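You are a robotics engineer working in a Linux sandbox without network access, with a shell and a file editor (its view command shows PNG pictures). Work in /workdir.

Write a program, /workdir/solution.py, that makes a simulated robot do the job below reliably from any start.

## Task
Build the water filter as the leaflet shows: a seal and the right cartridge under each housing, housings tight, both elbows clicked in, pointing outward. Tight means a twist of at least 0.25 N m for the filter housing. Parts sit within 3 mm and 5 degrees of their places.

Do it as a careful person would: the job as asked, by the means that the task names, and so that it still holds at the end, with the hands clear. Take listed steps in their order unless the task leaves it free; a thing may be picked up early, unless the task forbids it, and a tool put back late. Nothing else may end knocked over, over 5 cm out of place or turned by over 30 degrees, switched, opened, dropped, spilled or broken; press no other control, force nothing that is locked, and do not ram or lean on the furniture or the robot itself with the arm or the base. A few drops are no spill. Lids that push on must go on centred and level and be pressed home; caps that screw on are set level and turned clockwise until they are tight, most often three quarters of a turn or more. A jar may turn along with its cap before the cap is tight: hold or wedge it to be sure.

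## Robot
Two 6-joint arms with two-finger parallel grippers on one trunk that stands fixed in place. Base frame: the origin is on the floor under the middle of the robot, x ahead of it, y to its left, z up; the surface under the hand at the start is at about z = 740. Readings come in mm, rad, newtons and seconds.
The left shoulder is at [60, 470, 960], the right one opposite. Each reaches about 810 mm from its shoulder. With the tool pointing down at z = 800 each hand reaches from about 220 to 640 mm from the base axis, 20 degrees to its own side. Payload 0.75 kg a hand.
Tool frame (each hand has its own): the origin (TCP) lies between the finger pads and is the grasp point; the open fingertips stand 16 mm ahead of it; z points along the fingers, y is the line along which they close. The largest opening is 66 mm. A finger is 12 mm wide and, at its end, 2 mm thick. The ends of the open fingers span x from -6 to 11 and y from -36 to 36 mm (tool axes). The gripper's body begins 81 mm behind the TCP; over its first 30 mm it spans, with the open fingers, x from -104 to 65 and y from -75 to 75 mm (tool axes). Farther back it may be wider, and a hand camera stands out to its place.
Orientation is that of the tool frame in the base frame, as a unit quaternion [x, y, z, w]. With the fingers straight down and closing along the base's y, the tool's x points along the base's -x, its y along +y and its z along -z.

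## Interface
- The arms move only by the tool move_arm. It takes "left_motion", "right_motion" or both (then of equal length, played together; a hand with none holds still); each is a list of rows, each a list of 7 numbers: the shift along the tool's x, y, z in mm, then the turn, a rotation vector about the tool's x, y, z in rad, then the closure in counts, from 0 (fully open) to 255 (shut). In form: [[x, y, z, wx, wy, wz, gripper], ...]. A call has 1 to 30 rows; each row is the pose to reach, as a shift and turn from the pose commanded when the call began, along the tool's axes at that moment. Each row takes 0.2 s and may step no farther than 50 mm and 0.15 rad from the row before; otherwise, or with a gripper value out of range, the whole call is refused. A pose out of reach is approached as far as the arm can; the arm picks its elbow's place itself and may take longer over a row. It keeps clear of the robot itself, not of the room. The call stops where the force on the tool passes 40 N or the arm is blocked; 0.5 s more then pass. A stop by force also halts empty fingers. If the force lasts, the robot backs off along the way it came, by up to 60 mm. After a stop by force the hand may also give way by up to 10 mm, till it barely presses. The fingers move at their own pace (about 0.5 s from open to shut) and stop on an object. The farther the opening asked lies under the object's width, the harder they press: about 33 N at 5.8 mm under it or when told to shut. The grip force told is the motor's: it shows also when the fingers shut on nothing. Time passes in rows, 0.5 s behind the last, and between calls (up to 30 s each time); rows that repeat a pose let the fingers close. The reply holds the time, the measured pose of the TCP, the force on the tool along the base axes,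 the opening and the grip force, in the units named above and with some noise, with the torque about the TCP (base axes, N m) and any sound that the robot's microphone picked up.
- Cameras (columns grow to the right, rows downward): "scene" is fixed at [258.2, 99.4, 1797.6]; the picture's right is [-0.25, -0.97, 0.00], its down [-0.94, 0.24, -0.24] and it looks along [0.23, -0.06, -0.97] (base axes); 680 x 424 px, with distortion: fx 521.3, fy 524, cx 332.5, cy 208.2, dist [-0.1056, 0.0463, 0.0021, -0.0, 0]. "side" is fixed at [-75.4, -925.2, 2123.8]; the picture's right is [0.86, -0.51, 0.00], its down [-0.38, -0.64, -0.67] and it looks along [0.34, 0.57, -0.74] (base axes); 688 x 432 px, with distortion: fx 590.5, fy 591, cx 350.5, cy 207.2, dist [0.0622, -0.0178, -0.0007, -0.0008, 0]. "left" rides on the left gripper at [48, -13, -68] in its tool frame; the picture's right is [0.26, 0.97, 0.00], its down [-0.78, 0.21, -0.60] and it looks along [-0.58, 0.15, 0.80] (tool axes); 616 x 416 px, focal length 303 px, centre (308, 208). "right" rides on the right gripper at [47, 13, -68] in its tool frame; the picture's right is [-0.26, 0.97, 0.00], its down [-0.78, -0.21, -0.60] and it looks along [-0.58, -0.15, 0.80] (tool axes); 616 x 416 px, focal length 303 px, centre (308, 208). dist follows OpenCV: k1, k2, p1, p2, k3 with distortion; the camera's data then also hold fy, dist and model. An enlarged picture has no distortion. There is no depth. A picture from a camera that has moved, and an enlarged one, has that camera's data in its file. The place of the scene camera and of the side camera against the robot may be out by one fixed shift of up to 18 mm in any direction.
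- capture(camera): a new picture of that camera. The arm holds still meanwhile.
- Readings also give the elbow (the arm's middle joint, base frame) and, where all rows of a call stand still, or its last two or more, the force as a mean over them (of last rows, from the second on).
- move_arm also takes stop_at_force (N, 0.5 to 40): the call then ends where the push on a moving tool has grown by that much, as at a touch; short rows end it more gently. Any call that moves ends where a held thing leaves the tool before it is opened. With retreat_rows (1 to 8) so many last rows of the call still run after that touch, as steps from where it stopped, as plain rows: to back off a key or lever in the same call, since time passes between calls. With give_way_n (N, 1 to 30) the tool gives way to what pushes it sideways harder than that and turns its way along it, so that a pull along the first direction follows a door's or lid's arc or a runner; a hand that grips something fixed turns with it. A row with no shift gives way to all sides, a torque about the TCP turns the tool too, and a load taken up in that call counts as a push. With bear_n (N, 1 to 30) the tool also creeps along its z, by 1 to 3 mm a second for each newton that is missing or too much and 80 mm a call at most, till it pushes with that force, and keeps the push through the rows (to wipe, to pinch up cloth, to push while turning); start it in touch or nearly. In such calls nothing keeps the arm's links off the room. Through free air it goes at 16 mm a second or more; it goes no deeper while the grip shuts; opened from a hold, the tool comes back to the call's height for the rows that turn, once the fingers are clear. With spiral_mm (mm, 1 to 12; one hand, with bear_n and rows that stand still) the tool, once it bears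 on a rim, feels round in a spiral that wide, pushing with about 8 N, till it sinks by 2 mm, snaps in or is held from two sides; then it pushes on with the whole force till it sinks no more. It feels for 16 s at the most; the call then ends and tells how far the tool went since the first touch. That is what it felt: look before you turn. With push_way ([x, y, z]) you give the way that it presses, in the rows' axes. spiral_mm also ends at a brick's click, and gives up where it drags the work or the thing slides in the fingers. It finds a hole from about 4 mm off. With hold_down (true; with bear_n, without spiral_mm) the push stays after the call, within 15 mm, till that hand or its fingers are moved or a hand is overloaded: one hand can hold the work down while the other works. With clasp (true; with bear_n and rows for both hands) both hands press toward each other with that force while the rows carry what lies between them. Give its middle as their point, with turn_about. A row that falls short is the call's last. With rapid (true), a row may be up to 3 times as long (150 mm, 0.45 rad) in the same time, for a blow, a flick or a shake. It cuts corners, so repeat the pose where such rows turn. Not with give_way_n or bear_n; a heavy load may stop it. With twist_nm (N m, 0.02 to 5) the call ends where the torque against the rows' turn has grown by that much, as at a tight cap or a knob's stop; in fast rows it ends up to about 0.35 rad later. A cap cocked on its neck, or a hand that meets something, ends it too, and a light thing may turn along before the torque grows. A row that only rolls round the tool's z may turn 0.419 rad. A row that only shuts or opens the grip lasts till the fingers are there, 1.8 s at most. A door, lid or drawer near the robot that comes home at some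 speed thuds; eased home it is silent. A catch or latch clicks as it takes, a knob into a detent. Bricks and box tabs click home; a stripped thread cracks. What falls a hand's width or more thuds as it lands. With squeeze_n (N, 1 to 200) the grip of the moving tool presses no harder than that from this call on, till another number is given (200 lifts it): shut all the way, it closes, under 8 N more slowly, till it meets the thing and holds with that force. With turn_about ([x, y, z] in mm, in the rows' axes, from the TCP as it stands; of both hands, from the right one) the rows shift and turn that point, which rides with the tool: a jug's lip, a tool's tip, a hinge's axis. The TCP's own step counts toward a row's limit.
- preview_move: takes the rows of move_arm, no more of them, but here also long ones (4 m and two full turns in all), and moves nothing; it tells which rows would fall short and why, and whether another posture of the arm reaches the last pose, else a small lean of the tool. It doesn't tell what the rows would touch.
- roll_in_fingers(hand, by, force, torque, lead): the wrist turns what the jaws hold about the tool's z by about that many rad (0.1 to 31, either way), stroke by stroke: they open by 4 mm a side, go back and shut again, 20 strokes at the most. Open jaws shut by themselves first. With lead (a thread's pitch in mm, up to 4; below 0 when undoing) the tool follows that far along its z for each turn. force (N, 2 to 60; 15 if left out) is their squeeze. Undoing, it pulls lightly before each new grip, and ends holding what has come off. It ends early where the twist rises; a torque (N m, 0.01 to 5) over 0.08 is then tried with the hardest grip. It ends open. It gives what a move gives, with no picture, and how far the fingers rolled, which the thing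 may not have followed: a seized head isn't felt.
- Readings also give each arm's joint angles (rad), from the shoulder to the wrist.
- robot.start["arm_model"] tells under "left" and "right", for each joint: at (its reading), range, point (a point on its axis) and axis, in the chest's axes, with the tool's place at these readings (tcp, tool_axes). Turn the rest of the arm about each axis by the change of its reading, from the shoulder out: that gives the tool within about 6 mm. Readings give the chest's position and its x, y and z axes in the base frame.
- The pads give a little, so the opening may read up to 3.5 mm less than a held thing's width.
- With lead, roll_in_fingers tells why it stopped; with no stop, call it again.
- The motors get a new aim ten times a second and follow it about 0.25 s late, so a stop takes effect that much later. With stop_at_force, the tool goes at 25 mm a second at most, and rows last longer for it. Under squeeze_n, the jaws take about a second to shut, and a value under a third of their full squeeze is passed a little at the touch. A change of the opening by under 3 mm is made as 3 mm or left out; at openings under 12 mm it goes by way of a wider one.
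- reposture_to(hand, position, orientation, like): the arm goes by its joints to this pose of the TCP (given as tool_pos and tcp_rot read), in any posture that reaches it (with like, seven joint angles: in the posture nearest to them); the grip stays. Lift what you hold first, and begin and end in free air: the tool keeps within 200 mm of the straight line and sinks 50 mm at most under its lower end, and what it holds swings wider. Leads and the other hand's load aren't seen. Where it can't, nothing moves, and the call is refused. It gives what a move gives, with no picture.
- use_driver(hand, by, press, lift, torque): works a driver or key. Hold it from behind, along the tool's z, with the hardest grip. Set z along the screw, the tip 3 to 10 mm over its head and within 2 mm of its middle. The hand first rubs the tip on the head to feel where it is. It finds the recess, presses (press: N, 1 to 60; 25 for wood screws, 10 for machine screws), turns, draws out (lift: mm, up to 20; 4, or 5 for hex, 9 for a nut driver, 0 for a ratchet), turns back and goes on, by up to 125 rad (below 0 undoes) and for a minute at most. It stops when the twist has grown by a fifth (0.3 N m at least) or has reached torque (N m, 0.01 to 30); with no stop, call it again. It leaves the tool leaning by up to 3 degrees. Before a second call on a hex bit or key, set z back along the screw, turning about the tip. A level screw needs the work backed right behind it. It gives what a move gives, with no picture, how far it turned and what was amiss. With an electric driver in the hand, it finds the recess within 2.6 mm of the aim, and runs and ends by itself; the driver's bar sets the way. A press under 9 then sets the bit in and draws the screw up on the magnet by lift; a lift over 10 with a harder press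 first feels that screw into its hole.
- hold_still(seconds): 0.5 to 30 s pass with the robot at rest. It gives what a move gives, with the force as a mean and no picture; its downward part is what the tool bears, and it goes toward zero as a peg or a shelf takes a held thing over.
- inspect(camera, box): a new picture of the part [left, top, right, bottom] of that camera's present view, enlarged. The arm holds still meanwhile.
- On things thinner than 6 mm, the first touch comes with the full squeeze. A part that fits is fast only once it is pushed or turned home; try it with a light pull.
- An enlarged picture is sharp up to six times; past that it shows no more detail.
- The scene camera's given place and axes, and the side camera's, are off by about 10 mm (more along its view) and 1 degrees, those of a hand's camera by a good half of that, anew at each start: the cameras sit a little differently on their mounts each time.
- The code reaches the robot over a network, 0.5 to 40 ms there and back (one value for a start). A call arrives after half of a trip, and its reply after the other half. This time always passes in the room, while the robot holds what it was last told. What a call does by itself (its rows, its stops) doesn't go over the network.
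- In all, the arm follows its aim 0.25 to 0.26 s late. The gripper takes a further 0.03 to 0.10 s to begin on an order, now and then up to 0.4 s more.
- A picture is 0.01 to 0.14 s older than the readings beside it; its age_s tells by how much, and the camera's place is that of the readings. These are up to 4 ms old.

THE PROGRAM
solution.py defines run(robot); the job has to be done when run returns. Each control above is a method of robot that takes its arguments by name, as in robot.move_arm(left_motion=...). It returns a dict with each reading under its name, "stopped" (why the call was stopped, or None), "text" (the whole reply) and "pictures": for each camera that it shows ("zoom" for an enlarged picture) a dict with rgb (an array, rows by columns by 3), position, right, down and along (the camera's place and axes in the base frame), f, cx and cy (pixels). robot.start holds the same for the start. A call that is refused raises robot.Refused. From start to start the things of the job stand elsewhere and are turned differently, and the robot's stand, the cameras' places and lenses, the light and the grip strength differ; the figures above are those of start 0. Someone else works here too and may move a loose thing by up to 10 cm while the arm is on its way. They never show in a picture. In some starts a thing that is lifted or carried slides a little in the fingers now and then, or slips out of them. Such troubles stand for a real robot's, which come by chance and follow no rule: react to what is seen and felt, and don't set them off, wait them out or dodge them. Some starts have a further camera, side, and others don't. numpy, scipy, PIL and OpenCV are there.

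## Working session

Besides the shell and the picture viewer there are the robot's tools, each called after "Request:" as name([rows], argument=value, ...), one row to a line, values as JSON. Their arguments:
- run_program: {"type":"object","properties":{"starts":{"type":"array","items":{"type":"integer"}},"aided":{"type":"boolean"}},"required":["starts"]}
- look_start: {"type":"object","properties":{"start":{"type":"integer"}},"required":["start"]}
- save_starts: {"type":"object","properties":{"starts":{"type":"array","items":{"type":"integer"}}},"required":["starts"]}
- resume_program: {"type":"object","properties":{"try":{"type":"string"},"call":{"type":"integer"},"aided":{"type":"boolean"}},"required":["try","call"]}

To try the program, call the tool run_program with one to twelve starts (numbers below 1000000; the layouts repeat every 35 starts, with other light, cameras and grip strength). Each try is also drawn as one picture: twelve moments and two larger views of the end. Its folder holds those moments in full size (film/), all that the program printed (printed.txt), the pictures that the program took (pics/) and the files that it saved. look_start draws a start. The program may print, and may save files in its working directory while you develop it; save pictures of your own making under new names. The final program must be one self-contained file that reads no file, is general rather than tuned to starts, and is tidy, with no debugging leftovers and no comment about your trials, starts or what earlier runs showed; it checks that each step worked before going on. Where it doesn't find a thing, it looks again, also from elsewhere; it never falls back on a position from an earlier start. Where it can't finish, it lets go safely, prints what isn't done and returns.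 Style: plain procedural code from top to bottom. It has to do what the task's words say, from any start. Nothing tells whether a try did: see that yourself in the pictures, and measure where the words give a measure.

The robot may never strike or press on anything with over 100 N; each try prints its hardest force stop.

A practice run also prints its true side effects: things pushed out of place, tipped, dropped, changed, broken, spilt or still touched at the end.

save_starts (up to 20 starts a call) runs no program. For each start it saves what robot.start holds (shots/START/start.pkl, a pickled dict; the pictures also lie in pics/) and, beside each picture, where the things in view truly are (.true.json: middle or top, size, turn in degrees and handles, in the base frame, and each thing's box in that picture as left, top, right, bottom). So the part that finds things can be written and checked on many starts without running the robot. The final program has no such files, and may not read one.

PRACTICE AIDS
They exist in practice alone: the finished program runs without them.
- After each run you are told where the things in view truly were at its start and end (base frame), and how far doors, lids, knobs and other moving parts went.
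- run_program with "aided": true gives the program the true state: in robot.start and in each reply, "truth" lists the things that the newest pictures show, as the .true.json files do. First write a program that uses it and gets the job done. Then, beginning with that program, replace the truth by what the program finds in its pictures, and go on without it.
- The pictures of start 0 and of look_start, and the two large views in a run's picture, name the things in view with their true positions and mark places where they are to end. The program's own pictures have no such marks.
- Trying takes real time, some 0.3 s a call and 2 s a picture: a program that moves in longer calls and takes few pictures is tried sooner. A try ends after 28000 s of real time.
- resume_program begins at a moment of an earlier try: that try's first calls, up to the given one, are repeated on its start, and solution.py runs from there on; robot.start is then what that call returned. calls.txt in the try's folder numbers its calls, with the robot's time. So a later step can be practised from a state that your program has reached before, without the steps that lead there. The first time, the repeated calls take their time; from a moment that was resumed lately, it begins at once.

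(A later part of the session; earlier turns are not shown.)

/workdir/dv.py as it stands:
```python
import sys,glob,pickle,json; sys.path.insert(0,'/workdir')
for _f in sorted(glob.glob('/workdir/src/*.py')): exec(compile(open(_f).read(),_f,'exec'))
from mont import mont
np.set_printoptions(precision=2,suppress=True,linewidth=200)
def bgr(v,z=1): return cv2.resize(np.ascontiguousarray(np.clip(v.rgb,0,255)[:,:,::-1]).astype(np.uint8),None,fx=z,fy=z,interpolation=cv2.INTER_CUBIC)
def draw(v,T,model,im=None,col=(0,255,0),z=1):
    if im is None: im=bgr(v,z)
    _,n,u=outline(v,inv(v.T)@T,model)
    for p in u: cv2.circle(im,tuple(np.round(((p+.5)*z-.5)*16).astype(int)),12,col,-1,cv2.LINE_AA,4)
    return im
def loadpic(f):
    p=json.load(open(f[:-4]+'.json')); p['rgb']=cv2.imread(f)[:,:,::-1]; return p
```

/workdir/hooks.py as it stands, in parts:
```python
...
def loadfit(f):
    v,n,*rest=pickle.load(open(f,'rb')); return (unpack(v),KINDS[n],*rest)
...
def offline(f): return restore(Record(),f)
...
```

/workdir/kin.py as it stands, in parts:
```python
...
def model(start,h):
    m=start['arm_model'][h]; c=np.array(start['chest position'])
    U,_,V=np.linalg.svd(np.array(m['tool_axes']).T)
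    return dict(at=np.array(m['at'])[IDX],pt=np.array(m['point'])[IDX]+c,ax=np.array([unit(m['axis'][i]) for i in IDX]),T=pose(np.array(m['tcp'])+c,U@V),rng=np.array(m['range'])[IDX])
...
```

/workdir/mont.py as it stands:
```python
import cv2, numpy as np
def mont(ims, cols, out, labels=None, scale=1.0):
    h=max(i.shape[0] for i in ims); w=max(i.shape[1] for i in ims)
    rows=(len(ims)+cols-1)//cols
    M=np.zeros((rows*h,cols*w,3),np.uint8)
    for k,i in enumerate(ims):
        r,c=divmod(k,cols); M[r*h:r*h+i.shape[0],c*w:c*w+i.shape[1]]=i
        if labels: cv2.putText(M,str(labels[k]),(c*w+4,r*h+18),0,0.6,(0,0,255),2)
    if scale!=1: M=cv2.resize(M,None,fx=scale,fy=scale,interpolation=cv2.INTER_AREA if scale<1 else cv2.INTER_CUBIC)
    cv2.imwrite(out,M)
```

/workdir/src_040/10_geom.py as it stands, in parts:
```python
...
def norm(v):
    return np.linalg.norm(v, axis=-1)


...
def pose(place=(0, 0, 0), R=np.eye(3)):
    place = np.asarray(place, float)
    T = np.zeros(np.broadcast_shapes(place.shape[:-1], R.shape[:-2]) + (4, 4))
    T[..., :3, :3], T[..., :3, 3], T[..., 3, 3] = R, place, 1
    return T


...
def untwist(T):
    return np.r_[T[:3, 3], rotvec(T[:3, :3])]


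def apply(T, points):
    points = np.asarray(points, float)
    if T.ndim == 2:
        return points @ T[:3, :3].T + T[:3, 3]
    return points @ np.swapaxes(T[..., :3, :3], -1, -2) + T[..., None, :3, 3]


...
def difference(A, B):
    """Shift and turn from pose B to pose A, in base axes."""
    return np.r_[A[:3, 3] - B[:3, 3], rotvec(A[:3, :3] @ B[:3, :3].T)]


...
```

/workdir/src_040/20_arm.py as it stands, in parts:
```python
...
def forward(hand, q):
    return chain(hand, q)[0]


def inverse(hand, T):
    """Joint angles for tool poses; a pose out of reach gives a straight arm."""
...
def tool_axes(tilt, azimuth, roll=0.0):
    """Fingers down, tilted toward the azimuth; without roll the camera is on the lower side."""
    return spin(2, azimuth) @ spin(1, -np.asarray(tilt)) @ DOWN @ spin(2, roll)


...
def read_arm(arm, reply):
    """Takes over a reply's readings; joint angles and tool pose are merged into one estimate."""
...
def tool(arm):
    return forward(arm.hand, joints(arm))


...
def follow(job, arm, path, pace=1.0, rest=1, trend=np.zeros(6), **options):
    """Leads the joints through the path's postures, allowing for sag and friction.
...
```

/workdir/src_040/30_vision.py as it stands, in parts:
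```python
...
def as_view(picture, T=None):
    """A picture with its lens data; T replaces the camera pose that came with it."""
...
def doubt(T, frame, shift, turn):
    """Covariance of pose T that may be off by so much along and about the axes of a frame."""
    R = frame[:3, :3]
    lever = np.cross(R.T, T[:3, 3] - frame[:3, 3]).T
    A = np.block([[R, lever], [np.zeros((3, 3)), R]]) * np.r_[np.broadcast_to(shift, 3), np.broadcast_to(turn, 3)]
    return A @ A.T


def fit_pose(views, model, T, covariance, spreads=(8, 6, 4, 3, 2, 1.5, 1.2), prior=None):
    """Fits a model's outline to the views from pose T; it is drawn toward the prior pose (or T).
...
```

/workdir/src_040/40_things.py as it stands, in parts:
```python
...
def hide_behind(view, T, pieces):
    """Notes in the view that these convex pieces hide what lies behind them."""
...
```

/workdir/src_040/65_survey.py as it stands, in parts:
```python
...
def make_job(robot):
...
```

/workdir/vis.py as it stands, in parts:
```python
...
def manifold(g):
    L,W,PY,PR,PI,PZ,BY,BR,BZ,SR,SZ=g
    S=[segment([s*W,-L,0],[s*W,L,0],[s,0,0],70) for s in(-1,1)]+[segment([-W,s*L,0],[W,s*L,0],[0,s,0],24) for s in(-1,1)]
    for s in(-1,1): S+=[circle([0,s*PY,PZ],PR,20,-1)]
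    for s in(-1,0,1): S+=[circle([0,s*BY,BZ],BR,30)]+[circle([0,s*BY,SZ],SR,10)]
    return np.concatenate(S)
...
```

```bash
cd /workdir && cat > ev_close.py <<'EOF'
from hooks import *
from multiprocessing import Pool
def one(item):
    f,T0,hand,M,_=item
    view,kind,poses,moves,prior,cov,r,caller,tr=loadfit(f)
    used=view.T; view.T=T0
    hide_behind(view,prior,kind.model.pieces)
    z=view.f[0]/303; p=apply(prior,kind.middle); out=[]
    def eff(T):
        return apply(T@inv(T0),p)-p
    for sp in ([3,2,1.5,1,0.8],[1.5,1.2,1,0.8],[0.8,0.8,0.8]):
        fit=fit_pose([view],MANIFOLD,M,doubt(M,T0,0.5,0.004),z*np.array(sp)+0.5)
        out.append((fit.share,fit.count,eff(M@inv(fit.T)@T0)))
    return f,caller,eff(used),out,norm(p-T0[:3,3])
if __name__=='__main__':
    with Pool(2) as P: res=P.map(one,pickle.load(open('close_set.pkl','rb')))
    pickle.dump(res,open('close_res.pkl','wb'))
    e=np.array([norm(r[2]) for r in res]); print(np.percentile(e,[10,50,75,90,95,99,100]))
    for r in sorted(res,key=lambda r:-norm(r[2]))[:40]:
        print(r[0][5:],r[1][-8:],'%.0f'%r[4],r[2].round(1),*['| %.2f %d %s'%(s,c,d.round(1)) for s,c,d in r[3]])
EOF
time python ev_close.py
```

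```text
[0.42 0.81 1.07 1.33 1.52 2.13 2.82]
040_start29/fit047.pkl _at_seat 198 [-2.3  1.6 -0.4] | 0.91 86 [-2.1  1.7 -0.6] | 0.44 45 [0.5 0.1 0.9] | 0.44 45 [0.5 0.1 0.9]
040_start29/fit008.pkl _at_load 191 [ 1.7 -0.2 -2. ] | 0.58 114 [ 1.7  0.2 -1.9] | 0.24 46 [-0.8  0.   0.3] | 0.24 46 [-0.8  0.   0.2]
040_start29/fit071.pkl _at_load 245 [-0.1  1.6 -1.9] | 0.87 39 [-0.1  1.6 -1.8] | 0.87 39 [-0.1  1.6 -1.8] | 0.89 40 [-0.1  1.5 -1.8]
040_start24/fit028.pkl _at_load 197 [-1.5 -1.9 -0.6] | 0.64 54 [-1.5 -0.5 -0.5] | 0.74 52 [ 0.1 -0.3 -0.7] | 0.74 52 [ 0.1 -0.3 -0.7]
040_start29/fit072.pkl _at_load 250 [-0.2  1.6 -1.9] | 0.85 40 [-0.1  1.5 -1.9] | 0.85 40 [-0.1  1.5 -1.9] | 0.85 40 [-0.1  1.5 -1.9]
038_start10/fit017.pkl _at_seat 200 [-2.3 -0.8 -0.2] | 0.80 67 [-1.9 -0.6 -0.2] | 0.58 49 [-0.5 -0.4  0.1] | 0.57 48 [-0.5 -0.4  0.1]
038_start12/fit006.pkl _at_load 247 [ 0.1  1.9 -1.1] | 0.62 125 [-0.2  0.6 -1. ] | 0.62 125 [-0.2  0.6 -1. ] | 0.63 126 [-0.2  0.6 -1.1]
038_start3/fit018.pkl _at_load 304 [-2.  -0.1 -0.7] | 0.78 119 [-1.7  0.3 -0.8] | 0.78 119 [-1.7  0.3 -0.8] | 0.48 75 [ 0.4 -0.3 -0.2]
040_start24/fit026.pkl _at_load 183 [-0.9 -1.7 -1. ] | 0.61 58 [-0.8 -0.1 -0.5] | 0.54 45 [-0.2  0.  -0.9] | 0.57 47 [-0.2  0.  -0.9]
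038_start10/fit013.pkl _at_seat 200 [-2.  -0.4 -0.3] | 0.83 49 [-1.7 -0.4 -0.1] | 0.54 32 [-0.5 -0.2 -0. ] | 0.54 32 [-0.5 -0.2 -0. ]
040_start23/fit022.pkl _at_load 304 [-1.5  1.4  0.3] | 0.71 111 [-1.3  1.7  0.1] | 0.71 110 [-1.3  1.7  0.1] | 0.71 111 [-1.3  1.7  0.1]
040_start14/fit055.pkl _at_load 244 [-1.4 -0.6 -1.3] | 0.83 45 [-1.  -0.4 -1.4] | 0.83 45 [-1.  -0.4 -1.4] | 0.83 45 [-0.9 -0.4 -1.4]
038_start3/fit017.pkl _at_load 292 [-1.9 -0.  -0.7] | 0.72 126 [-1.6  0.3 -0.8] | 0.72 126 [-1.6  0.3 -0.8] | 0.43 77 [ 0.3 -0.3 -0.2]
040_start28/fit033.pkl _at_seat 201 [-1.5 -1.2 -0.4] | 0.92 77 [-1.5 -0.9 -0.5] | 0.92 77 [-1.5 -0.9 -0.5] | 0.92 77 [-1.4 -0.9 -0.5]
040_start23/fit021.pkl _at_load 300 [-1.6  1.2  0.3] | 0.68 116 [-1.3  1.5  0. ] | 0.68 116 [-1.3  1.5  0. ] | 0.68 116 [-1.3  1.5  0. ]
040_start24/fit027.pkl _at_load 181 [-0.9 -1.6 -0.7] | 0.63 58 [-0.8 -0.1 -0.5] | 0.62 56 [-0.8 -0.1 -0.5] | 0.59 48 [-0.1  0.  -0.8]
040_start14/fit056.pkl _at_load 248 [-1.2 -0.8 -1.3] | 0.88 44 [-1.  -0.5 -1.5] | 0.88 44 [-1.  -0.5 -1.5] | 0.88 44 [-1.  -0.5 -1.5]
040_start24/fit029.pkl _at_seat 207 [ 0.3 -1.7 -0.8] | 0.91 73 [ 0.2 -0.4 -0.7] | 0.91 73 [ 0.2 -0.4 -0.7] | 0.91 73 [ 0.2 -0.4 -0.7]
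040_start29/fit042.pkl _at_seat 201 [-1.1  1.2 -0.9] | 0.80 75 [-0.8  1.1 -1.2] | 0.82 77 [-0.8  1.1 -1.2] | 0.83 78 [-0.8  1.1 -1.2]
040_start21/fit018.pkl _at_load 304 [-1.7  0.3  0.5] | 0.77 116 [-1.5  0.9  0.3] | 0.77 116 [-1.5  0.9  0.3] | 0.77 116 [-1.5  0.9  0.3]
040_start28/fit047.pkl _at_load 259 [-1.5 -0.7 -0.6] | 0.42 18 [ 0.5  0.3 -0.1] | 0.42 18 [ 0.5  0.3 -0.1] | 0.42 18 [ 0.5  0.3 -0.1]
040_start24/fit010.pkl _at_seat 201 [-1.1 -1.3 -0.3] | 0.76 37 [-0.8  0.1 -0.4] | 0.76 37 [-0.9  0.1 -0.4] | 0.73 35 [-0.9  0.1 -0.4]
040_start24/fit044.pkl _at_load 189 [-0.9 -1.1 -1.1] | 0.83 34 [-0.  -0.7 -1.2] | 0.83 34 [-0.  -0.7 -1.2] | 0.83 34 [-0.1 -0.7 -1.2]
040_start24/fit013.pkl _at_load 184 [-0.4 -1.5 -0.9] | 0.75 74 [-0.2 -0.1 -0.7] | 0.75 74 [-0.2 -0.1 -0.7] | 0.76 74 [-0.2 -0.1 -0.7]
038_start16/fit021.pkl _at_seat 201 [-0.7 -1.5  0.7] | 0.92 47 [-0.4  0.1 -0.2] | 0.92 47 [-0.4  0.  -0.2] | 0.92 47 [-0.4  0.  -0.2]
040_start23/fit026.pkl _at_load 306 [-1.3  1.1  0.1] | 0.81 77 [-1.2  1.3 -0. ] | 0.81 77 [-1.2  1.3 -0. ] | 0.81 77 [-1.2  1.3 -0. ]
040_start23/fit036.pkl _at_load 305 [ 0.6 -0.7  1.4] | 0.85 52 [ 0.5 -0.1  1.3] | 0.85 53 [ 0.5 -0.1  1.3] | 0.85 52 [ 0.5 -0.1  1.3]
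040_start27/fit042.pkl _at_seat 201 [-1.4 -0.9  0.1] | 0.68 55 [-1.4 -0.1  0.3] | 0.74 58 [-0.3 -0.   0.2] | 0.73 57 [-0.3 -0.   0.2]
040_start20/fit003.pkl _at_seat 199 [-1.4 -0.1 -0.9] | 1.00 50 [-1.4  0.  -0.8] | 0.98 48 [-1.4  0.1 -0.8] | 0.98 49 [-1.4  0.1 -0.8]
040_start28/fit045.pkl _at_load 241 [-1.2 -0.8 -0.8] | 0.90 52 [-0.9 -0.4 -0.8] | 0.56 33 [ 0.6  0.3 -0.3] | 0.56 33 [ 0.6  0.3 -0.3]
040_start27/fit022.pkl _at_load 301 [-1.4  0.5  0.5] | 0.76 116 [-1.4  1.   0.5] | 0.76 116 [-1.4  1.   0.5] | 0.76 115 [-1.4  1.   0.5]
040_start27/fit041.pkl _at_load 263 [-0.2  1.5 -0.5] | 0.78 21 [-0.5  0.8 -0.8] | 0.78 21 [-0.5  0.8 -0.8] | 0.78 21 [-0.5  0.8 -0.8]
040_start24/fit007.pkl _at_seat 198 [-0.6 -1.5 -0.2] | 0.75 39 [-0.7  0.3  0.1] | 0.75 39 [-0.7  0.3  0.1] | 0.75 39 [-0.7  0.3  0.1]
040_start29/fit009.pkl _at_seat 198 [0.9 0.9 0.9] | 0.98 50 [0.9 0.8 1. ] | 0.98 50 [0.9 0.8 1. ] | 0.98 50 [0.9 0.8 1. ]
040_start27/fit026.pkl _at_load 233 [-1.5  0.1  0.2] | 0.76 112 [-1.4  0.7  0.1] | 0.76 112 [-1.4  0.7  0.1] | 0.76 111 [-1.4  0.7  0.1]
040_start28/fit046.pkl _at_load 240 [-1.2 -0.7 -0.6] | 0.91 42 [-1.  -0.4 -0.7] | 0.91 42 [-1.  -0.4 -0.7] | 0.91 42 [-1.  -0.4 -0.7]
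040_start26/fit013.pkl _at_seat 199 [-1.4 -0.1  0.7] | 0.72 72 [-0.8 -0.7  0.2] | 0.73 73 [-0.8 -0.7  0.2] | 0.72 72 [-0.8 -0.7  0.2]
040_start27/fit040.pkl _at_load 216 [-0.2  1.3 -0.8] | 0.78 14 [-0.5  0.6 -0.9] | 0.78 14 [-0.5  0.6 -0.9] | 0.78 14 [-0.5  0.6 -0.9]
040_start14/fit041.pkl _at_load 259 [-1.2 -1.  -0.1] | 0.94 47 [-1.3 -0.5 -0.2] | 0.94 47 [-1.3 -0.5 -0.2] | 0.73 36 [-0.5 -0.4 -0.4]
040_start27/fit039.pkl _at_load 213 [-0.2  1.3 -0.8] | 0.76 13 [-0.5  0.5 -1. ] | 0.76 13 [-0.5  0.5 -1. ] | 0.76 13 [-0.4  0.5 -1. ]
real	0m14.754s
user	0m25.509s
sys	0m3.026s
```

```bash
cd /workdir && python - <<'EOF'
from hooks import *
res=pickle.load(open('close_res.pkl','rb'))
for r in res:
    if '040_start29' in r[0]: print(r[0][-10:],r[1][-8:],'%.0f'%r[4],r[2].round(1),*['| %.2f %d %s'%(s,c,d.round(1)) for s,c,d in r[3]])
s=np.array([[o[0] for o in r[3]] for r in res]); c=np.array([[o[1] for o in r[3]] for r in res])
print(np.percentile(s[:,0],[1,5,10,25,50,75]), ((s[:,0]<0.55)&(c[:,0]>25)).sum(), (c[:,0]<=25).sum())
EOF
grep calibrate runs/040_*/log.txt | cut -c1-140
```

```text
fit005.pkl _at_seat 200 [-0.7 -0.5 -0.1] | 0.86 43 [-0.4 -0.  -0. ] | 0.86 43 [-0.4 -0.  -0. ] | 0.73 36 [-0.3  0.  -0. ]
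fit008.pkl _at_load 191 [ 1.7 -0.2 -2. ] | 0.58 114 [ 1.7  0.2 -1.9] | 0.24 46 [-0.8  0.   0.3] | 0.24 46 [-0.8  0.   0.2]
fit009.pkl _at_seat 198 [0.9 0.9 0.9] | 0.98 50 [0.9 0.8 1. ] | 0.98 50 [0.9 0.8 1. ] | 0.98 50 [0.9 0.8 1. ]
fit012.pkl _at_seat 199 [0.3 0.7 0.4] | 1.00 50 [0.1 0.5 0.7] | 1.00 50 [0.1 0.5 0.7] | 1.00 50 [0.1 0.5 0.7]
fit014.pkl _at_load 240 [ 0.5 -0.4 -0. ] | 0.69 173 [ 0.6 -0.3 -0. ] | 0.69 173 [ 0.6 -0.3 -0. ] | 0.69 173 [ 0.6 -0.3 -0. ]
fit015.pkl _at_load 247 [ 0.6 -0.4 -0.2] | 0.72 164 [ 0.6 -0.4 -0.2] | 0.72 164 [ 0.6 -0.4 -0.2] | 0.72 164 [ 0.6 -0.4 -0.2]
fit016.pkl _at_seat 199 [-0.5  0.2 -1. ] | 1.00 57 [-0.5  0.7 -0.9] | 1.00 57 [-0.5  0.7 -0.9] | 1.00 57 [-0.5  0.7 -0.9]
fit018.pkl _at_load 241 [ 0.3 -0.7 -0.3] | 0.68 88 [ 0.3 -0.6 -0.3] | 0.68 88 [ 0.3 -0.6 -0.3] | 0.67 87 [ 0.3 -0.6 -0.3]
fit019.pkl _at_load 245 [ 0.1 -0.7 -0.2] | 0.57 63 [ 0.3 -0.6 -0.2] | 0.57 63 [ 0.3 -0.6 -0.2] | 0.57 63 [ 0.3 -0.6 -0.2]
fit020.pkl _at_seat 199 [ 0.9  0.6 -0.5] | 0.83 54 [ 0.8  1.  -0.4] | 0.83 54 [ 0.8  1.  -0.4] | 0.64 43 [ 0.7  0.4 -0. ]
fit022.pkl _at_load 244 [ 0.4 -0.6 -0. ] | 0.73 83 [ 0.6 -0.5 -0. ] | 0.73 83 [ 0.6 -0.5 -0. ] | 0.73 83 [ 0.6 -0.5 -0. ]
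fit023.pkl _at_load 247 [ 0.6 -0.9  0.2] | 0.67 64 [ 0.8 -0.6  0. ] | 0.68 65 [ 0.8 -0.6  0. ] | 0.67 64 [ 0.8 -0.6  0. ]
fit024.pkl _at_seat 197 [0.3 0.2 0.2] | 0.71 62 [0.1 0.2 0.3] | 0.71 62 [0.1 0.2 0.3] | 0.71 62 [0.1 0.2 0.3]
fit026.pkl _at_load 242 [1.  0.2 0.2] | 0.99 99 [ 1.  -0.1  0.4] | 0.99 99 [ 1.  -0.1  0.4] | 0.99 99 [ 1.  -0.1  0.4]
fit027.pkl _at_load 240 [0.9 0.1 0.3] | 0.97 83 [ 0.9 -0.   0.4] | 0.97 83 [ 0.9 -0.   0.4] | 0.97 83 [ 0.9 -0.   0.4]
fit028.pkl _at_load 260 [0.7 0.1 0.2] | 0.93 57 [0.7 0.1 0.4] | 0.93 57 [0.7 0.1 0.4] | 0.93 57 [0.7 0.1 0.4]
fit029.pkl _at_seat 204 [-0.1  0.3  1. ] | 0.52 60 [0.1 0.5 0.7] | 0.52 60 [0.1 0.5 0.7] | 0.51 59 [0.1 0.5 0.7]
fit030.pkl _at_seat 202 [-0.2  0.2  1.3] | 0.45 53 [0.2 0.5 0.8] | 0.47 56 [0.2 0.5 0.8] | 0.49 58 [0.2 0.5 0.8]
fit032.pkl _at_load 239 [ 0.6 -0.2 -0.1] | 0.92 98 [ 0.6 -0.2 -0.1] | 0.92 98 [ 0.6 -0.2 -0.1] | 0.91 96 [ 0.6 -0.2 -0.1]
fit033.pkl _at_load 241 [ 0.7 -0.4 -0.3] | 0.91 72 [ 0.7 -0.3 -0.2] | 0.91 72 [ 0.7 -0.3 -0.2] | 0.91 72 [ 0.7 -0.3 -0.2]
fit034.pkl _at_load 308 [ 0.1 -0.3 -0.3] | 0.88 99 [ 0.3 -0.3 -0.3] | 0.88 99 [ 0.3 -0.3 -0.3] | 0.87 98 [ 0.3 -0.3 -0.3]
fit035.pkl _at_load 308 [ 0.4 -0.6 -0.1] | 0.88 100 [ 0.4 -0.6 -0. ] | 0.88 99 [ 0.4 -0.6 -0. ] | 0.88 100 [ 0.4 -0.6 -0. ]
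fit036.pkl _at_load 241 [ 0.4 -0.5 -0.2] | 0.89 96 [ 0.7 -0.3 -0.2] | 0.89 96 [ 0.7 -0.3 -0.2] | 0.89 96 [ 0.7 -0.3 -0.2]
fit037.pkl _at_load 239 [ 0.5 -0.5 -0. ] | 0.94 72 [ 0.7 -0.3 -0.1] | 0.94 72 [ 0.7 -0.3 -0.1] | 0.94 72 [ 0.7 -0.3 -0.1]
fit038.pkl _at_load 208 [-0.1  0.4 -0.1] | 0.98 55 [0.1 0.1 0.3] | 0.98 55 [0.1 0.1 0.3] | 0.98 55 [0.1 0.1 0.3]
fit039.pkl _at_load 208 [0.  0.3 0.2] | 0.77 44 [-1.  -0.2  0.3] | 0.87 47 [0.2 0.2 0.3] | 0.87 47 [0.2 0.2 0.3]
fit040.pkl _at_load 242 [ 0.7 -0.4  0.1] | 0.91 105 [ 0.7 -0.3  0. ] | 0.91 105 [ 0.7 -0.3  0. ] | 0.91 105 [ 0.7 -0.3  0. ]
fit041.pkl _at_load 240 [ 0.5 -0.3 -0.2] | 0.93 74 [ 0.7 -0.3 -0.2] | 0.93 74 [ 0.7 -0.3 -0.2] | 0.93 74 [ 0.7 -0.3 -0.2]
fit042.pkl _at_seat 201 [-1.1  1.2 -0.9] | 0.80 75 [-0.8  1.1 -1.2] | 0.82 77 [-0.8  1.1 -1.2] | 0.83 78 [-0.8  1.1 -1.2]
fit044.pkl _at_load 245 [ 0.4 -0.7 -0.3] | 0.94 92 [ 0.6 -0.5 -0.2] | 0.94 92 [ 0.6 -0.5 -0.2] | 0.94 92 [ 0.6 -0.5 -0.2]
fit045.pkl _at_load 244 [ 0.5 -0.5 -0.2] | 0.95 71 [ 0.6 -0.5 -0.2] | 0.95 71 [ 0.6 -0.5 -0.2] | 0.95 71 [ 0.6 -0.5 -0.2]
fit046.pkl _at_load 262 [ 0.8 -0.9 -0.2] | 0.96 76 [ 0.7 -0.8 -0.2] | 0.97 76 [ 0.7 -0.8 -0.2] | 0.97 76 [ 0.7 -0.8 -0.2]
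fit047.pkl _at_seat 198 [-2.3  1.6 -0.4] | 0.91 86 [-2.1  1.7 -0.6] | 0.44 45 [0.5 0.1 0.9] | 0.44 45 [0.5 0.1 0.9]
fit049.pkl _at_load 242 [ 0.7 -0.5 -0.1] | 0.95 75 [ 0.7 -0.6  0.1] | 0.95 75 [ 0.7 -0.6  0.1] | 0.94 75 [ 0.7 -0.6  0.1]
fit050.pkl _at_load 242 [ 0.8 -0.7  0.2] | 0.97 67 [ 0.7 -0.5  0.2] | 0.97 67 [ 0.7 -0.5  0.2] | 0.99 68 [ 0.7 -0.5  0.2]
fit051.pkl _at_load 260 [ 1.  -0.8  0.1] | 0.85 47 [ 1.  -0.8  0.1] | 0.85 47 [ 1.  -0.8  0.1] | 0.85 47 [ 1.  -0.8  0.1]
fit052.pkl _at_seat 203 [-0.3 -0.   0.1] | 0.89 73 [-0.3 -0.1 -0. ] | 0.89 73 [-0.3 -0.1 -0. ] | 0.88 72 [-0.3 -0.1 -0.1]
fit056.pkl _at_load 316 [ 0.6 -0.7  0.3] | 0.90 47 [ 0.6 -0.7  0.3] | 0.90 47 [ 0.6 -0.7  0.3] | 0.90 47 [ 0.6 -0.7  0.3]
fit057.pkl _at_load 321 [ 0.6 -0.8  0.4] | 0.90 52 [ 0.6 -0.7  0.4] | 0.90 52 [ 0.6 -0.7  0.4] | 0.91 53 [ 0.6 -0.7  0.4]
fit058.pkl _at_load 316 [ 0.4 -1.   0.3] | 0.91 48 [ 0.6 -0.8  0.2] | 0.91 48 [ 0.6 -0.8  0.2] | 0.91 48 [ 0.6 -0.8  0.2]
fit059.pkl _at_load 320 [ 0.4 -0.8  0.3] | 0.87 48 [ 0.6 -0.7  0.2] | 0.87 48 [ 0.6 -0.7  0.2] | 0.87 48 [ 0.6 -0.7  0.2]
fit060.pkl _at_load 305 [ 1.3 -0.4  0.1] | 0.98 54 [ 1.2 -0.6  0.4] | 0.98 54 [ 1.2 -0.6  0.4] | 0.98 54 [ 1.2 -0.6  0.4]
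fit061.pkl _at_load 314 [ 1.4 -0.5  0.1] | 0.94 49 [ 1.2 -0.6  0.4] | 0.94 49 [ 1.2 -0.6  0.4] | 0.94 49 [ 1.2 -0.6  0.4]
fit071.pkl _at_load 245 [-0.1  1.6 -1.9] | 0.87 39 [-0.1  1.6 -1.8] | 0.87 39 [-0.1  1.6 -1.8] | 0.89 40 [-0.1  1.5 -1.8]
fit072.pkl _at_load 250 [-0.2  1.6 -1.9] | 0.85 40 [-0.1  1.5 -1.9] | 0.85 40 [-0.1  1.5 -1.9] | 0.85 40 [-0.1  1.5 -1.9]
fit075.pkl _at_seat 192 [-0.1  0.8  0.1] | 0.98 44 [-0.1  0.8  0.3] | 0.98 44 [-0.1  0.8  0.3] | 0.98 44 [-0.1  0.8  0.3]
[0.37 0.47 0.56 0.7  0.85 0.93] 68 17
runs/040_start14/log.txt:calibrate c20 left True mount 0.97 [-10.  -4.   4.  44.  -5.  34.] [477.9 -53.9 780. ] 6
runs/040_start14/log.txt:calibrate c39 right True mount 1.00 [  5.  -0.   7. -33.   9.  -9.] [478.5 -53.9 780. ] 6
runs/040_start17/log.txt:calibrate c20 left True mount 1.00 [  7.   8.  -6. -60. -16. -23.] [488.8   6.9 780. ] 6
runs/040_start17/log.txt:calibrate c36 right True mount 0.99 [  3.  -4.   4. -10. -12. -40.] [481.3  -0.6 780. ] 6
runs/040_start20/log.txt:calibrate c22 left True mount 1.00 [-12.  -7.  -3.  61.  24. -19.] [474.6  -5.9 780. ] 6
runs/040_start20/log.txt:calibrate c44 right True mount 1.00 [  5.  -0.   1. -19.   2.   8.] [478.9  -1.4 780. ] 6
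runs/040_start21/log.txt:calibrate c21 left True mount 0.99 [-3. -5.  2. 44. 17. 37.] [471.5  -6.3 780. ] 6
runs/040_start21/log.txt:calibrate c35 right True mount 1.00 [ -2.   2.  -3.  -4.  24. -56.] [477.   -1.5 780. ] 6
runs/040_start23/log.txt:calibrate c20 left True mount 1.00 [  4.   1.  -2. -26.  -8. -11.] [534.2  53.4 780. ] 6
runs/040_start23/log.txt:calibrate c35 right True mount 1.00 [-18.  -7.   4.  56. -12.  30.] [531.8  50.8 780. ] 6
runs/040_start24/log.txt:calibrate c21 left True mount 0.97 [-2. -1.  1. 11.  3.  6.] [478.5  48.5 780. ] 6
runs/040_start24/log.txt:calibrate c35 right True mount 1.00 [  6.  -3.   5.  -7. -25. -20.] [480.9  50.7 780. ] 6
runs/040_start26/log.txt:calibrate c18 left True mount 1.00 [  2.   1.  -4.  35. -31.   0.] [481.  -57.5 780. ] 6
runs/040_start26/log.txt:calibrate c34 right True mount 1.00 [  3.   2.  -4. -33.   1.  25.] [484.2 -54.9 780. ] 6
runs/040_start27/log.txt:calibrate c18 left True mount 0.98 [ -5.  -2.   3.  39. -40. -74.] [484.2  -4.8 780. ] 6
runs/040_start27/log.txt:calibrate c37 right True mount 1.00 [-15.  -4.   5.  16. -10. -22.] [485.1  -3.8 780. ] 6
runs/040_start28/log.txt:calibrate c21 left True mount 1.00 [ -6.   1.   1.  19.  17. -50.] [525.4  49.  780. ] 6
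runs/040_start28/log.txt:calibrate c37 right True mount 0.99 [-10.  -3.  -6.  61. -19. -21.] [531.9  56.5 780. ] 6
runs/040_start29/log.txt:calibrate c24 left True mount 1.00 [  22.   -3.   12. -120.   62.   80.] [469.  112.5 780. ] 6
runs/040_start29/log.txt:calibrate c40 right True mount 1.00 [ 21.   2.  -1. -14.   4.  -3.] [469.1 108.3 780. ] 6
runs/040_start30/log.txt:calibrate c21 left True mount 1.00 [  2.   2.  -5.  -9. -23.  24.] [485.9 100.8 780. ] 6
runs/040_start30/log.txt:calibrate c38 right True mount 1.00 [ -9.   2.  -5.  32. -35.  56.] [486.8 101.8 780. ] 6
runs/040_start31/log.txt:calibrate c21 left True mount 0.99 [ -4.  -5.  10.  12.  10. -16.] [474.7  -0.4 780. ] 6
runs/040_start31/log.txt:calibrate c39 right True mount 1.00 [ 10.  -1.   2.  -4. -24.  14.] [479.5   3.6 780. ] 6
```

```bash
cd /workdir && python - <<'EOF'
from hooks import *
for run in sorted(glob.glob('runs/040_*')+glob.glob('runs/038_*')):
    job=offline(sorted(glob.glob(run+'/state_a*.pkl'))[0])
    o=[]
    for h,arm in job.arms.items():
        e=[norm(s.weight@difference(forward(h,s.read+arm.offsets)@arm.mount@s.manifold,job.manifold.T)) for s in job.sightings if s.hand==h]
        o+=[np.round(e,1),(untwist(inv(arm.finger_mount)@arm.mount)*[1,1,1,1e3,1e3,1e3]).round(1)]
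    print(run[5:],*o)
job=offline('runs/040_start29/state_a424.pkl')
for s in job.sightings:
    arm=job.arms[s.hand]; print(s.hand,s.read,difference(forward(s.hand,s.read+arm.offsets)@arm.mount@s.manifold,job.manifold.T)*[1,1,1,1e3,1e3,1e3])
for f,T0,h,M,e in pickle.load(open('close_set.pkl','rb')):
    if '040_start29' in f and f[-7:-4] in('008','029','030','042','047','071','052'): print(f,h,inverse(h,T0@inv(job.arms[h].mount)))
EOF
```

```text
038_start10 [1.5 1.6 2.  1.2 1.5 2.6] [-0.4  0.1  0.2 -0.1  0.7  1. ] [0.6 1.9 1.9 2.1 1.8 2.3] [ 0.4  0.   0.2 -2.7 -1.4 -2.1]
038_start11 [1.4 1.9 1.4 1.9 0.6 1.4] [-0.4 -0.1  0.1  1.9  1.5  1.9] [1.1 1.4 1.5 1.6 1.5 1.5] [-0.   0.  -0.1 -1.7  0.6  0.2]
038_start12 [1.4 2.  4.4 3.4 2.2 1.3] [-0.3 -0.3 -0.4 -2.6  0.1  0.5] [1.8 1.7 3.6 2.6 2.  1.8] [ 0.2  0.2 -0.2  1.9 -0.1 -0.2]
038_start13 [1.3 3.2 1.4 2.1 3.2 1.8] [-0.9  0.1  0.3  4.2  2.5  3.5] [1.  2.7 2.1 1.5 2.7 1.8] [ 0.1  0.   0.4 -3.2 -1.5 -1.4]
038_start14 [1.3 1.6 1.6 1.8 1.4 1.3] [-0.2 -0.3  0.1 -0.6  1.3  1.2] [1.7 2.4 2.  1.6 1.8 1.7] [-0.2  0.4 -0.2 -2.  -0.9 -0.3]
038_start16 [1.4 2.5 3.3 1.5 3.5 2.3] [-0.4  0.   0.4 -0.9  0.8  1.2] [1.1 3.2 2.7 2.4 2.1 2. ] [ 0.2 -0.   0.5  1.1 -0.4 -0.6]
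038_start28 [2.5 3.  1.  1.5 1.6 1.3] [ 0.6  0.5 -0.4 -0.7 -1.9 -2.4] [1.7 2.8 3.3 1.6 2.2 2.3] [-0.1  0.2 -0.3 -2.  -0.5 -0.1]
038_start3 [1.8 1.6 1.8 2.2 2.2 1.9] [ 0.2  0.6  0.1  0.2 -1.9 -1.9] [0.9 3.5 1.6 2.7 1.6 2.3] [ 0.3  0.   0.2  1.5 -0.1 -0.8]
038_start5 [1.4 1.7 1.4 1.3 2.4 2.3] [ 0.3  0.2 -0.3 -0.3 -3.9 -3.4] [1.9 2.5 2.1 3.1 2.1 1.8] [ 0.2  0.2 -0.  -3.5 -2.7 -2.4]
038_start6 [0.5 2.3 1.2 1.3 0.9 1.4] [-0.2  0.1  0.   1.2  0.3  1. ] [1.5 3.1 1.5 1.5 1.8 1.9] [-0.   0.  -0.2 -1.5 -0.2 -0.3]
038_start7 [0.9 1.4 2.9 2.8 1.8 1.6] [ 0.2  0.1  0.1  1.7 -1.2 -1.2] [1.7 1.8 1.2 1.4 2.8 1.4] [-0.2 -0.1 -0.2 -5.1 -0.3  0.3]
038_start8 [1.8 1.4 3.4 1.8 2.6 1.7] [-0.2  0.2  0.4  0.4 -0.6  0.2] [2.6 1.9 1.1 2.3 2.3 2. ] [ 0.1  0.2  0.  -2.7 -0.1 -0.1]
040_start14 [1.2 1.6 1.3 1.8 1.5 1.3] [-0.1 -0.2  0.2 -0.4  1.   0.6] [1.8 2.1 2.2 1.3 1.9 2. ] [-0.2  0.4 -0.2 -1.4 -0.5  0.1]
040_start17 [2.9 2.4 2.6 2.7 2.9 2. ] [-0.4  0.   0.3 -0.6  1.8  2.3] [1.7 2.9 3.1 2.2 2.7 1.5] [ 0.5  0.4  0.2  1.4  1.  -0.6]
040_start20 [2.1 3.8 2.8 2.3 3.3 2.4] [ 0.1  0.1  0.2 -0.1 -2.2 -1.7] [0.8 2.2 1.6 1.2 1.8 1.9] [-0.2  0.3 -0.1  0.6  0.5  0.8]
040_start21 [1.  1.6 1.3 1.4 1.7 1.6] [-0.2 -0.2  0.3 -0.5  0.9  0.9] [0.5 1.5 2.1 1.5 1.4 1.4] [-0.1  0.1  0.1 -4.2 -1.  -0.7]
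040_start23 [1.2 1.5 2.3 1.7 3.8 2.2] [-0.2  0.1  0.2  0.6 -1.  -0.3] [1.7 2.4 5.4 1.3 3.4 2.5] [-0.2  0.6  0.   0.2  0.6  1.3]
040_start24 [0.9 1.  0.9 1.2 1.1 1.5] [-0.1 -0.2 -0.1 -1.4 -1.4 -0.9] [0.9 1.6 1.4 1.8 0.5 0.8] [ 0.2  0.1 -0.1 -0.2 -1.6 -1.6]
040_start26 [2.3 1.3 1.4 1.4 2.1 1.7] [ 0.1  0.4 -0.1  0.1 -0.2 -0.3] [0.9 2.2 1.6 1.8 2.4 1.6] [-0.  -0.  -0.  -1.5 -0.4 -0.1]
040_start27 [1.3 2.3 1.  1.5 1.4 2.2] [ 0.4  0.2 -0.3 -0.1 -1.  -1.4] [1.1 1.5 1.8 1.2 3.3 1.3] [-0.3  0.3 -0.2  0.4  2.5  2.4]
040_start28 [2.2 3.  1.4 2.  1.6 1.3] [ 0.6  0.5 -0.4 -0.9 -1.6 -2.2] [1.7 2.4 3.2 1.6 2.1 2.3] [-0.1  0.3 -0.3 -2.1 -0.7 -0.3]
040_start29 [2.8 6.1 7.  5.5 3.9 4.8] [ 0.  -0.3  1.3  2.7 -1.4 -1.6] [2.2 3.4 3.  3.4 3.6 3.5] [ 0.3 -0.4  0.8 -1.2 -0.8 -1.4]
040_start30 [0.8 1.  2.  1.5 1.4 1. ] [-0.2 -0.1 -0.3  0.8 -0.3 -0. ] [0.7 1.7 2.2 1.  1.3 0.8] [ 0.1  0.1  0.  -0.4 -1.7 -1.1]
040_start31 [1.4 1.6 1.8 1.7 2.1 1.4] [0.  0.2 0.  1.9 0.9 0.7] [1.  1.3 1.  1.8 1.7 1.3] [0.1 0.  0.  0.5 2.2 1.5]
left [0.71 0.07 1.67 0.   1.09 0.02] [-0.1   0.32  0.26 -5.14  7.23 -6.15]
left [ 0.1  -0.06  2.46  1.47  0.64 -2.08] [-1.34  0.3  -0.41 -5.68  9.4  -7.31]
left [0.02 0.76 1.05 0.94 1.54 2.71] [ -1.64  -1.57   2.15 -15.75   1.27  -2.69]
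left [ 0.96  0.28  2.22 -1.57  0.44 -2.57] [ -0.68  -0.95   0.79 -13.08   2.55 -14.76]
left [0.35 0.28 2.21 1.82 0.45 2.42] [-0.56 -0.2  -0.02 -7.19  4.77 -0.18]
left [ 1.26 -0.05  2.44 -1.21  0.64  1.99] [-0.59 -1.55  1.18 -9.31  0.57 -8.98]
right [ 0.95  0.59  0.9  -0.    1.35  0.02] [-0.59 -0.5  -0.41  1.92  3.08  3.47]
right [ 0.55  0.3   1.95  1.28  0.56 -1.76] [-0.13  0.7  -0.07  2.38  0.25  6.3 ]
right [ 1.28  0.33  1.89 -1.19  0.59  1.69] [-0.15  0.61  0.83  6.2  -2.75  4.85]
right [0.71 0.64 1.53 1.16 0.48 1.62] [-0.15  0.14 -0.15  6.05 -0.79  4.55]
right [ 1.11  0.65  1.53 -1.12  0.48 -1.63] [-0.   -0.09  0.09  6.6   0.74  2.4 ]
right [ 1.33  0.77  1.21 -0.93  1.05  1.67] [-0.58 -0.41  0.29  5.28 -1.81  3.44]
runs/040_start29/fit008.pkl left [ 0.29  0.68  1.37  0.76  1.25 -1.94]
runs/040_start29/fit029.pkl left [ 1.22  0.95  0.73 -0.7   1.52  1.66]
runs/040_start29/fit030.pkl left [ 1.22  0.96  0.72 -0.7   1.51  1.67]
runs/040_start29/fit042.pkl left [ 1.19  0.59  1.41 -0.78  1.01  1.57]
runs/040_start29/fit047.pkl left [ 1.15  0.68  1.22 -0.71  1.36  1.83]
runs/040_start29/fit052.pkl left [ 0.32  0.02  2.29  1.05  0.48 -1.54]
runs/040_start29/fit071.pkl left [ 1.2   0.41  1.77 -0.89  0.58  1.39]
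```

```bash
cd /workdir && cat runs/040_start24/pics/$(ls runs/040_start24/pics | grep left.json | head -1) | tr -d ' \n' | cut -c1-600; echo; python - <<'EOF'
from hooks import *
import hashlib
for run in ['runs/040_start24','runs/040_start29','runs/040_start27']:
    job=offline(sorted(glob.glob(run+'/state_a*.pkl'))[0])
    pics={}
    for f in glob.glob(run+'/pics/*_left.png')+glob.glob(run+'/pics/*_right.png'):
        p=loadpic(f); pics[hashlib.md5(np.ascontiguousarray(p['rgb'][:3]).tobytes()).hexdigest()]=(p,f)
    for f in sorted(glob.glob(run+'/fit*.pkl'))[::2]:
        view,kind,poses,moves,prior,cov,r,caller,tr=loadfit(f)
        p=pics.get(hashlib.md5(np.ascontiguousarray(view.rgb[:3].astype(np.uint8)).tobytes()).hexdigest())
        if p is None: continue
        arm=job.arms['left' if 'left' in p[1] else 'right']
        C=as_view(p[0]).T
        q=inverse(arm.hand,C@inv(arm.nominal_mount)); T=forward(arm.hand,q+arm.offsets)@arm.mount
        print(f[5:],arm.hand,(difference(T,view.T)*[1,1,1,1e3,1e3,1e3]).round(1),(untwist(inv(view.T)@T)*[1,1,1,1e3,1e3,1e3]).round(1))
EOF
```

```text
{"position":[283.4,112.4,1096.5],"right":[-0.2535,0.967,0.0219],"down":[0.7846,0.1923,0.5895],"along":[0.5658,0.1666,-0.8075],"f":303.0,"cx":308.0,"cy":208.0,"age_s":0.107}

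040_start24/fit001.pkl right [ 0.8 -0.4  0.3  0.4  0.2 -0.6] [ 0.   0.3  0.9  0.2 -0.6  0.4]
040_start24/fit005.pkl right [ 0.8 -0.2  0.1  1.3  0.3 -1.5] [ 0.   0.5  0.7  0.4 -1.   1.8]
040_start24/fit009.pkl right [ 0.6  0.6 -0.2  1.2  0.1 -0.7] [ 0.   0.4  0.7 -0.7  0.2  1.2]
040_start24/fit011.pkl left [-0.3  0.1  0.4  1.8 -0.2 -0.5] [ 0.2  0.3 -0.3 -1.2 -0.   1.5]
040_start24/fit015.pkl left [ 0.2 -0.1  0.  -0.3  0.9  0.3] [-0.   0.2  0.1  0.9 -0.1 -0.5]
040_start24/fit019.pkl left [-0.2  0.   0.1 -0.   0.9  0.4] [ 0.1 -0.  -0.2  0.8  0.4 -0.2]
040_start24/fit023.pkl left [ 0.2 -1.   0.3  0.4  2.2  0.2] [ 0.2  1.   0.2  0.4 -1.9 -1.2]
040_start24/fit025.pkl left [-0.9 -0.3 -0.1  1.4 -0.3  0.9] [ 0.7 -0.5  0.2 -1.3  0.  -1.1]
040_start24/fit035.pkl left [ 0.3 -1.   0.6  1.2  2.  -0.8] [ 0.2  1.2 -0.1  1.2 -2.1  0.5]
040_start24/fit041.pkl right [-0.1 -0.   0.1  0.7  0.8  0.2] [-0.1  0.1 -0.1  1.   0.  -0.1]
040_start24/fit045.pkl left [-1.  -0.1 -0.1  2.2 -0.2 -0.1] [ 0.9 -0.4  0.1 -2.1  0.6 -0.1]
040_start24/fit047.pkl left [-0.9 -0.5  0.2  1.9  0.2  0.6] [ 1.  -0.2 -0.1 -1.8 -0.2 -0.8]
040_start24/fit049.pkl right [-0.5  0.3  0.   0.6  1.  -0.2] [-0.3 -0.4  0.   0.9 -0.8  0. ]
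040_start24/fit055.pkl right [ 0.6  0.8 -0.2  1.3  1.7  0.7] [-0.8 -0.3  0.5 -2.  -1.1  0.1]
040_start29/fit001.pkl right [ 0.1  0.1 -0.1  0.4 -0.1 -0.3] [ 0.1  0.   0.1 -0.1  0.2  0.5]
040_start29/fit003.pkl left [-0.2  0.3  0.1 -0.5 -0.7  0.5] [ 0.2 -0.  -0.3 -0.8  0.1 -0.5]
040_start29/fit007.pkl right [0.  0.  0.  0.3 1.6 0.7] [0.  0.  0.  0.9 0.9 1.2]
040_start29/fit011.pkl right [-0.1  0.1  0.2  0.   0.6  0.9] [ 0.1  0.2 -0.1  0.5  1.  -0.1]
040_start29/fit013.pkl left [ 0.2  0.  -0.   1.1  0.4  0.1] [-0.1  0.1  0.1 -0.4  0.7  0.9]
040_start29/fit017.pkl left [-0.1  0.2  0.3 -0.5 -0.6  1.4] [ 0.2  0.1 -0.3 -0.7  0.4 -1.3]
040_start29/fit021.pkl left [ 0.  -0.   0.  -0.6  0.1  0.1] [-0.   0.  -0.   0.2 -0.4 -0.4]
040_start29/fit025.pkl left [-0.3  0.4 -0.  -1.5 -0.4  1.1] [-0.1 -0.2 -0.4 -1.7  0.6 -0.4]
040_start29/fit031.pkl left [ 0.8  0.4  0.5  0.6 -0.3  0.5] [-0.8  0.1 -0.5 -0.5 -0.5 -0.5]
040_start29/fit043.pkl left [-0.3  0.5 -0.1 -1.4 -0.7 -0.9] [ 0.1 -0.4 -0.4 -1.5 -0.9  0.5]
040_start29/fit053.pkl right [ 0.  -0.3 -0.2 -1.6  0.6 -0.2] [ 0.2  0.   0.2 -1.5  0.7  0.6]
040_start29/fit055.pkl left [ 0.7  0.1  0.3  0.9  0.1 -0. ] [-0.6 -0.  -0.4 -0.9 -0.  -0.1]
040_start29/fit063.pkl left [0.9 0.2 0.1 0.7 0.4 1.3] [-0.9 -0.  -0.2 -0.7  0.4 -1.3]
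040_start29/fit065.pkl left [0.8 0.2 0.2 0.3 0.8 0.7] [-0.8 -0.  -0.3 -0.4  0.8 -0.6]
040_start29/fit067.pkl right [ 0.4 -0.5  0.4 -0.5 -1.3  0.9] [ 0.5  0.5  0.2 -0.2  1.4  0.9]
040_start29/fit070.pkl right [ 0.3 -0.   0.1 -0.6 -0.4 -0.1] [ 0.2 -0.1 -0.1 -0.3  0.6  0.2]
040_start29/fit074.pkl right [ 0.1  0.2 -0.2  0.1  1.3  0.6] [ 0.  -0.1  0.2  1.   0.8  0.6]
040_start29/fit076.pkl right [ 0.5 -0.1  0.3 -1.3  0.5  0.7] [ 0.4 -0.3 -0.2 -1.4  0.4 -0.6]
040_start29/fit078.pkl right [ 0.4 -0.5  0.3 -0.3  1.2  0.2] [ 0.4 -0.6 -0.2 -1.2  0.4 -0.1]
040_start27/fit001.pkl right [ 0.5 -0.3  0.3 -1.3  0.2 -0.5] [-0.1  0.5  0.5 -0.3 -0.8 -1.1]
040_start27/fit005.pkl right [ 0.3  0.7  0.1 -1.3 -0.7 -0.5] [ 0.4  0.4  0.5  0.1 -1.3 -0.9]
040_start27/fit007.pkl right [ 0.1  0.   0.  -2.  -0.2 -0. ] [ 0.   0.1  0.1 -0.4 -1.6 -1.1]
040_start27/fit035.pkl left [ 0.5 -0.4  0.4 -0.  -1.7  0.2] [ 0.1  0.8  0.2 -1.2  0.9  0.8]
040_start27/fit043.pkl left [-0.4 -1.5  0.  -1.4 -1.4 -0.6] [ 1.5 -0.1  0.3  1.5  0.7  1.1]
040_start27/fit049.pkl left [-0.3  0.2 -0.3  0.1 -0.6 -0.2] [ 0.4 -0.2  0.  -0.5 -0.4  0. ]
040_start27/fit052.pkl left [-0.6 -0.1  0.2 -1.  -0.2  1.8] [ 0.5 -0.  -0.4  0.9  1.  -1.6]
040_start27/fit059.pkl right [-0.5  0.1  0.   0.3 -0.8  1.2] [-0.5 -0.1 -0.1  0.2  1.4 -0.5]
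040_start27/fit061.pkl left [-0.7 -0.2  0.3 -1.1 -0.4 -0. ] [ 0.7 -0.4 -0.2  0.9 -0.7  0.1]
040_start27/fit065.pkl left [-0.8 -1.2 -0.1 -1.4 -1.  -0.4] [ 1.3 -0.   0.4  1.6  0.7  0.5]
040_start27/fit067.pkl left [-0.9 -0.6  0.1 -0.7 -1.6 -1.1] [ 1.  -0.4 -0.   0.9 -1.6  1.1]
040_start27/fit070.pkl right [ 0.1  0.1 -0.1 -2.   0.4  0.2] [ 0.   0.1  0.2  0.9 -1.4 -1.1]
040_start27/fit074.pkl right [-0.4  0.2 -0.2 -0.2 -0.7  0.2] [-0.3 -0.4  0.2 -0.5  0.6 -0.1]
040_start27/fit076.pkl right [-0.4  0.3 -0.1  0.9 -1.7 -0.4] [-0.5 -0.2  0.1  1.3  1.4  0.4]
```

```bash
cd /workdir && cat full.py; cat > t41.py <<'EOF'
import sys; sys.path.insert(0,'/workdir')
from dv import *
def run(robot):
    job=make_job(robot); arm=job.arms['left']; rng=np.random.default_rng(0)
    for k in range(8):
        T=pose([400+rng.uniform(-80,80),300+rng.uniform(-120,120),1000+rng.uniform(-40,60)],tool_axes(rng.uniform(0.2,0.7),rng.uniform(-1,1),rng.uniform(-1,1)))
        follow(job,arm,[inverse('left',T)],rest=2)
        A=tool(arm)@arm.nominal_mount
        r=robot.capture(camera='left'); C=as_view(r['pictures']['left']).T
        if k==0: print(r.keys(), r['text'])
        h=robot.hold_still(seconds=1.0); read_arm(arm,h); B=tool(arm)@arm.nominal_mount
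        D=as_view(robot.capture(camera='left')['pictures']['left']).T
        s=[1,1,1,1e3,1e3,1e3]
        print(k,'pic-read',(difference(C,A)*s).round(1),'later read-read',(difference(B,A)*s).round(1),'pic2-read2',(difference(D,B)*s).round(1),'pic2-pic',(difference(D,C)*s).round(1))
EOF
cp t41.py solution.py
```

```text
import sys; sys.path.insert(0,'/workdir')
import hooks
hooks.install()
def run(robot): hooks.main(robot)
```

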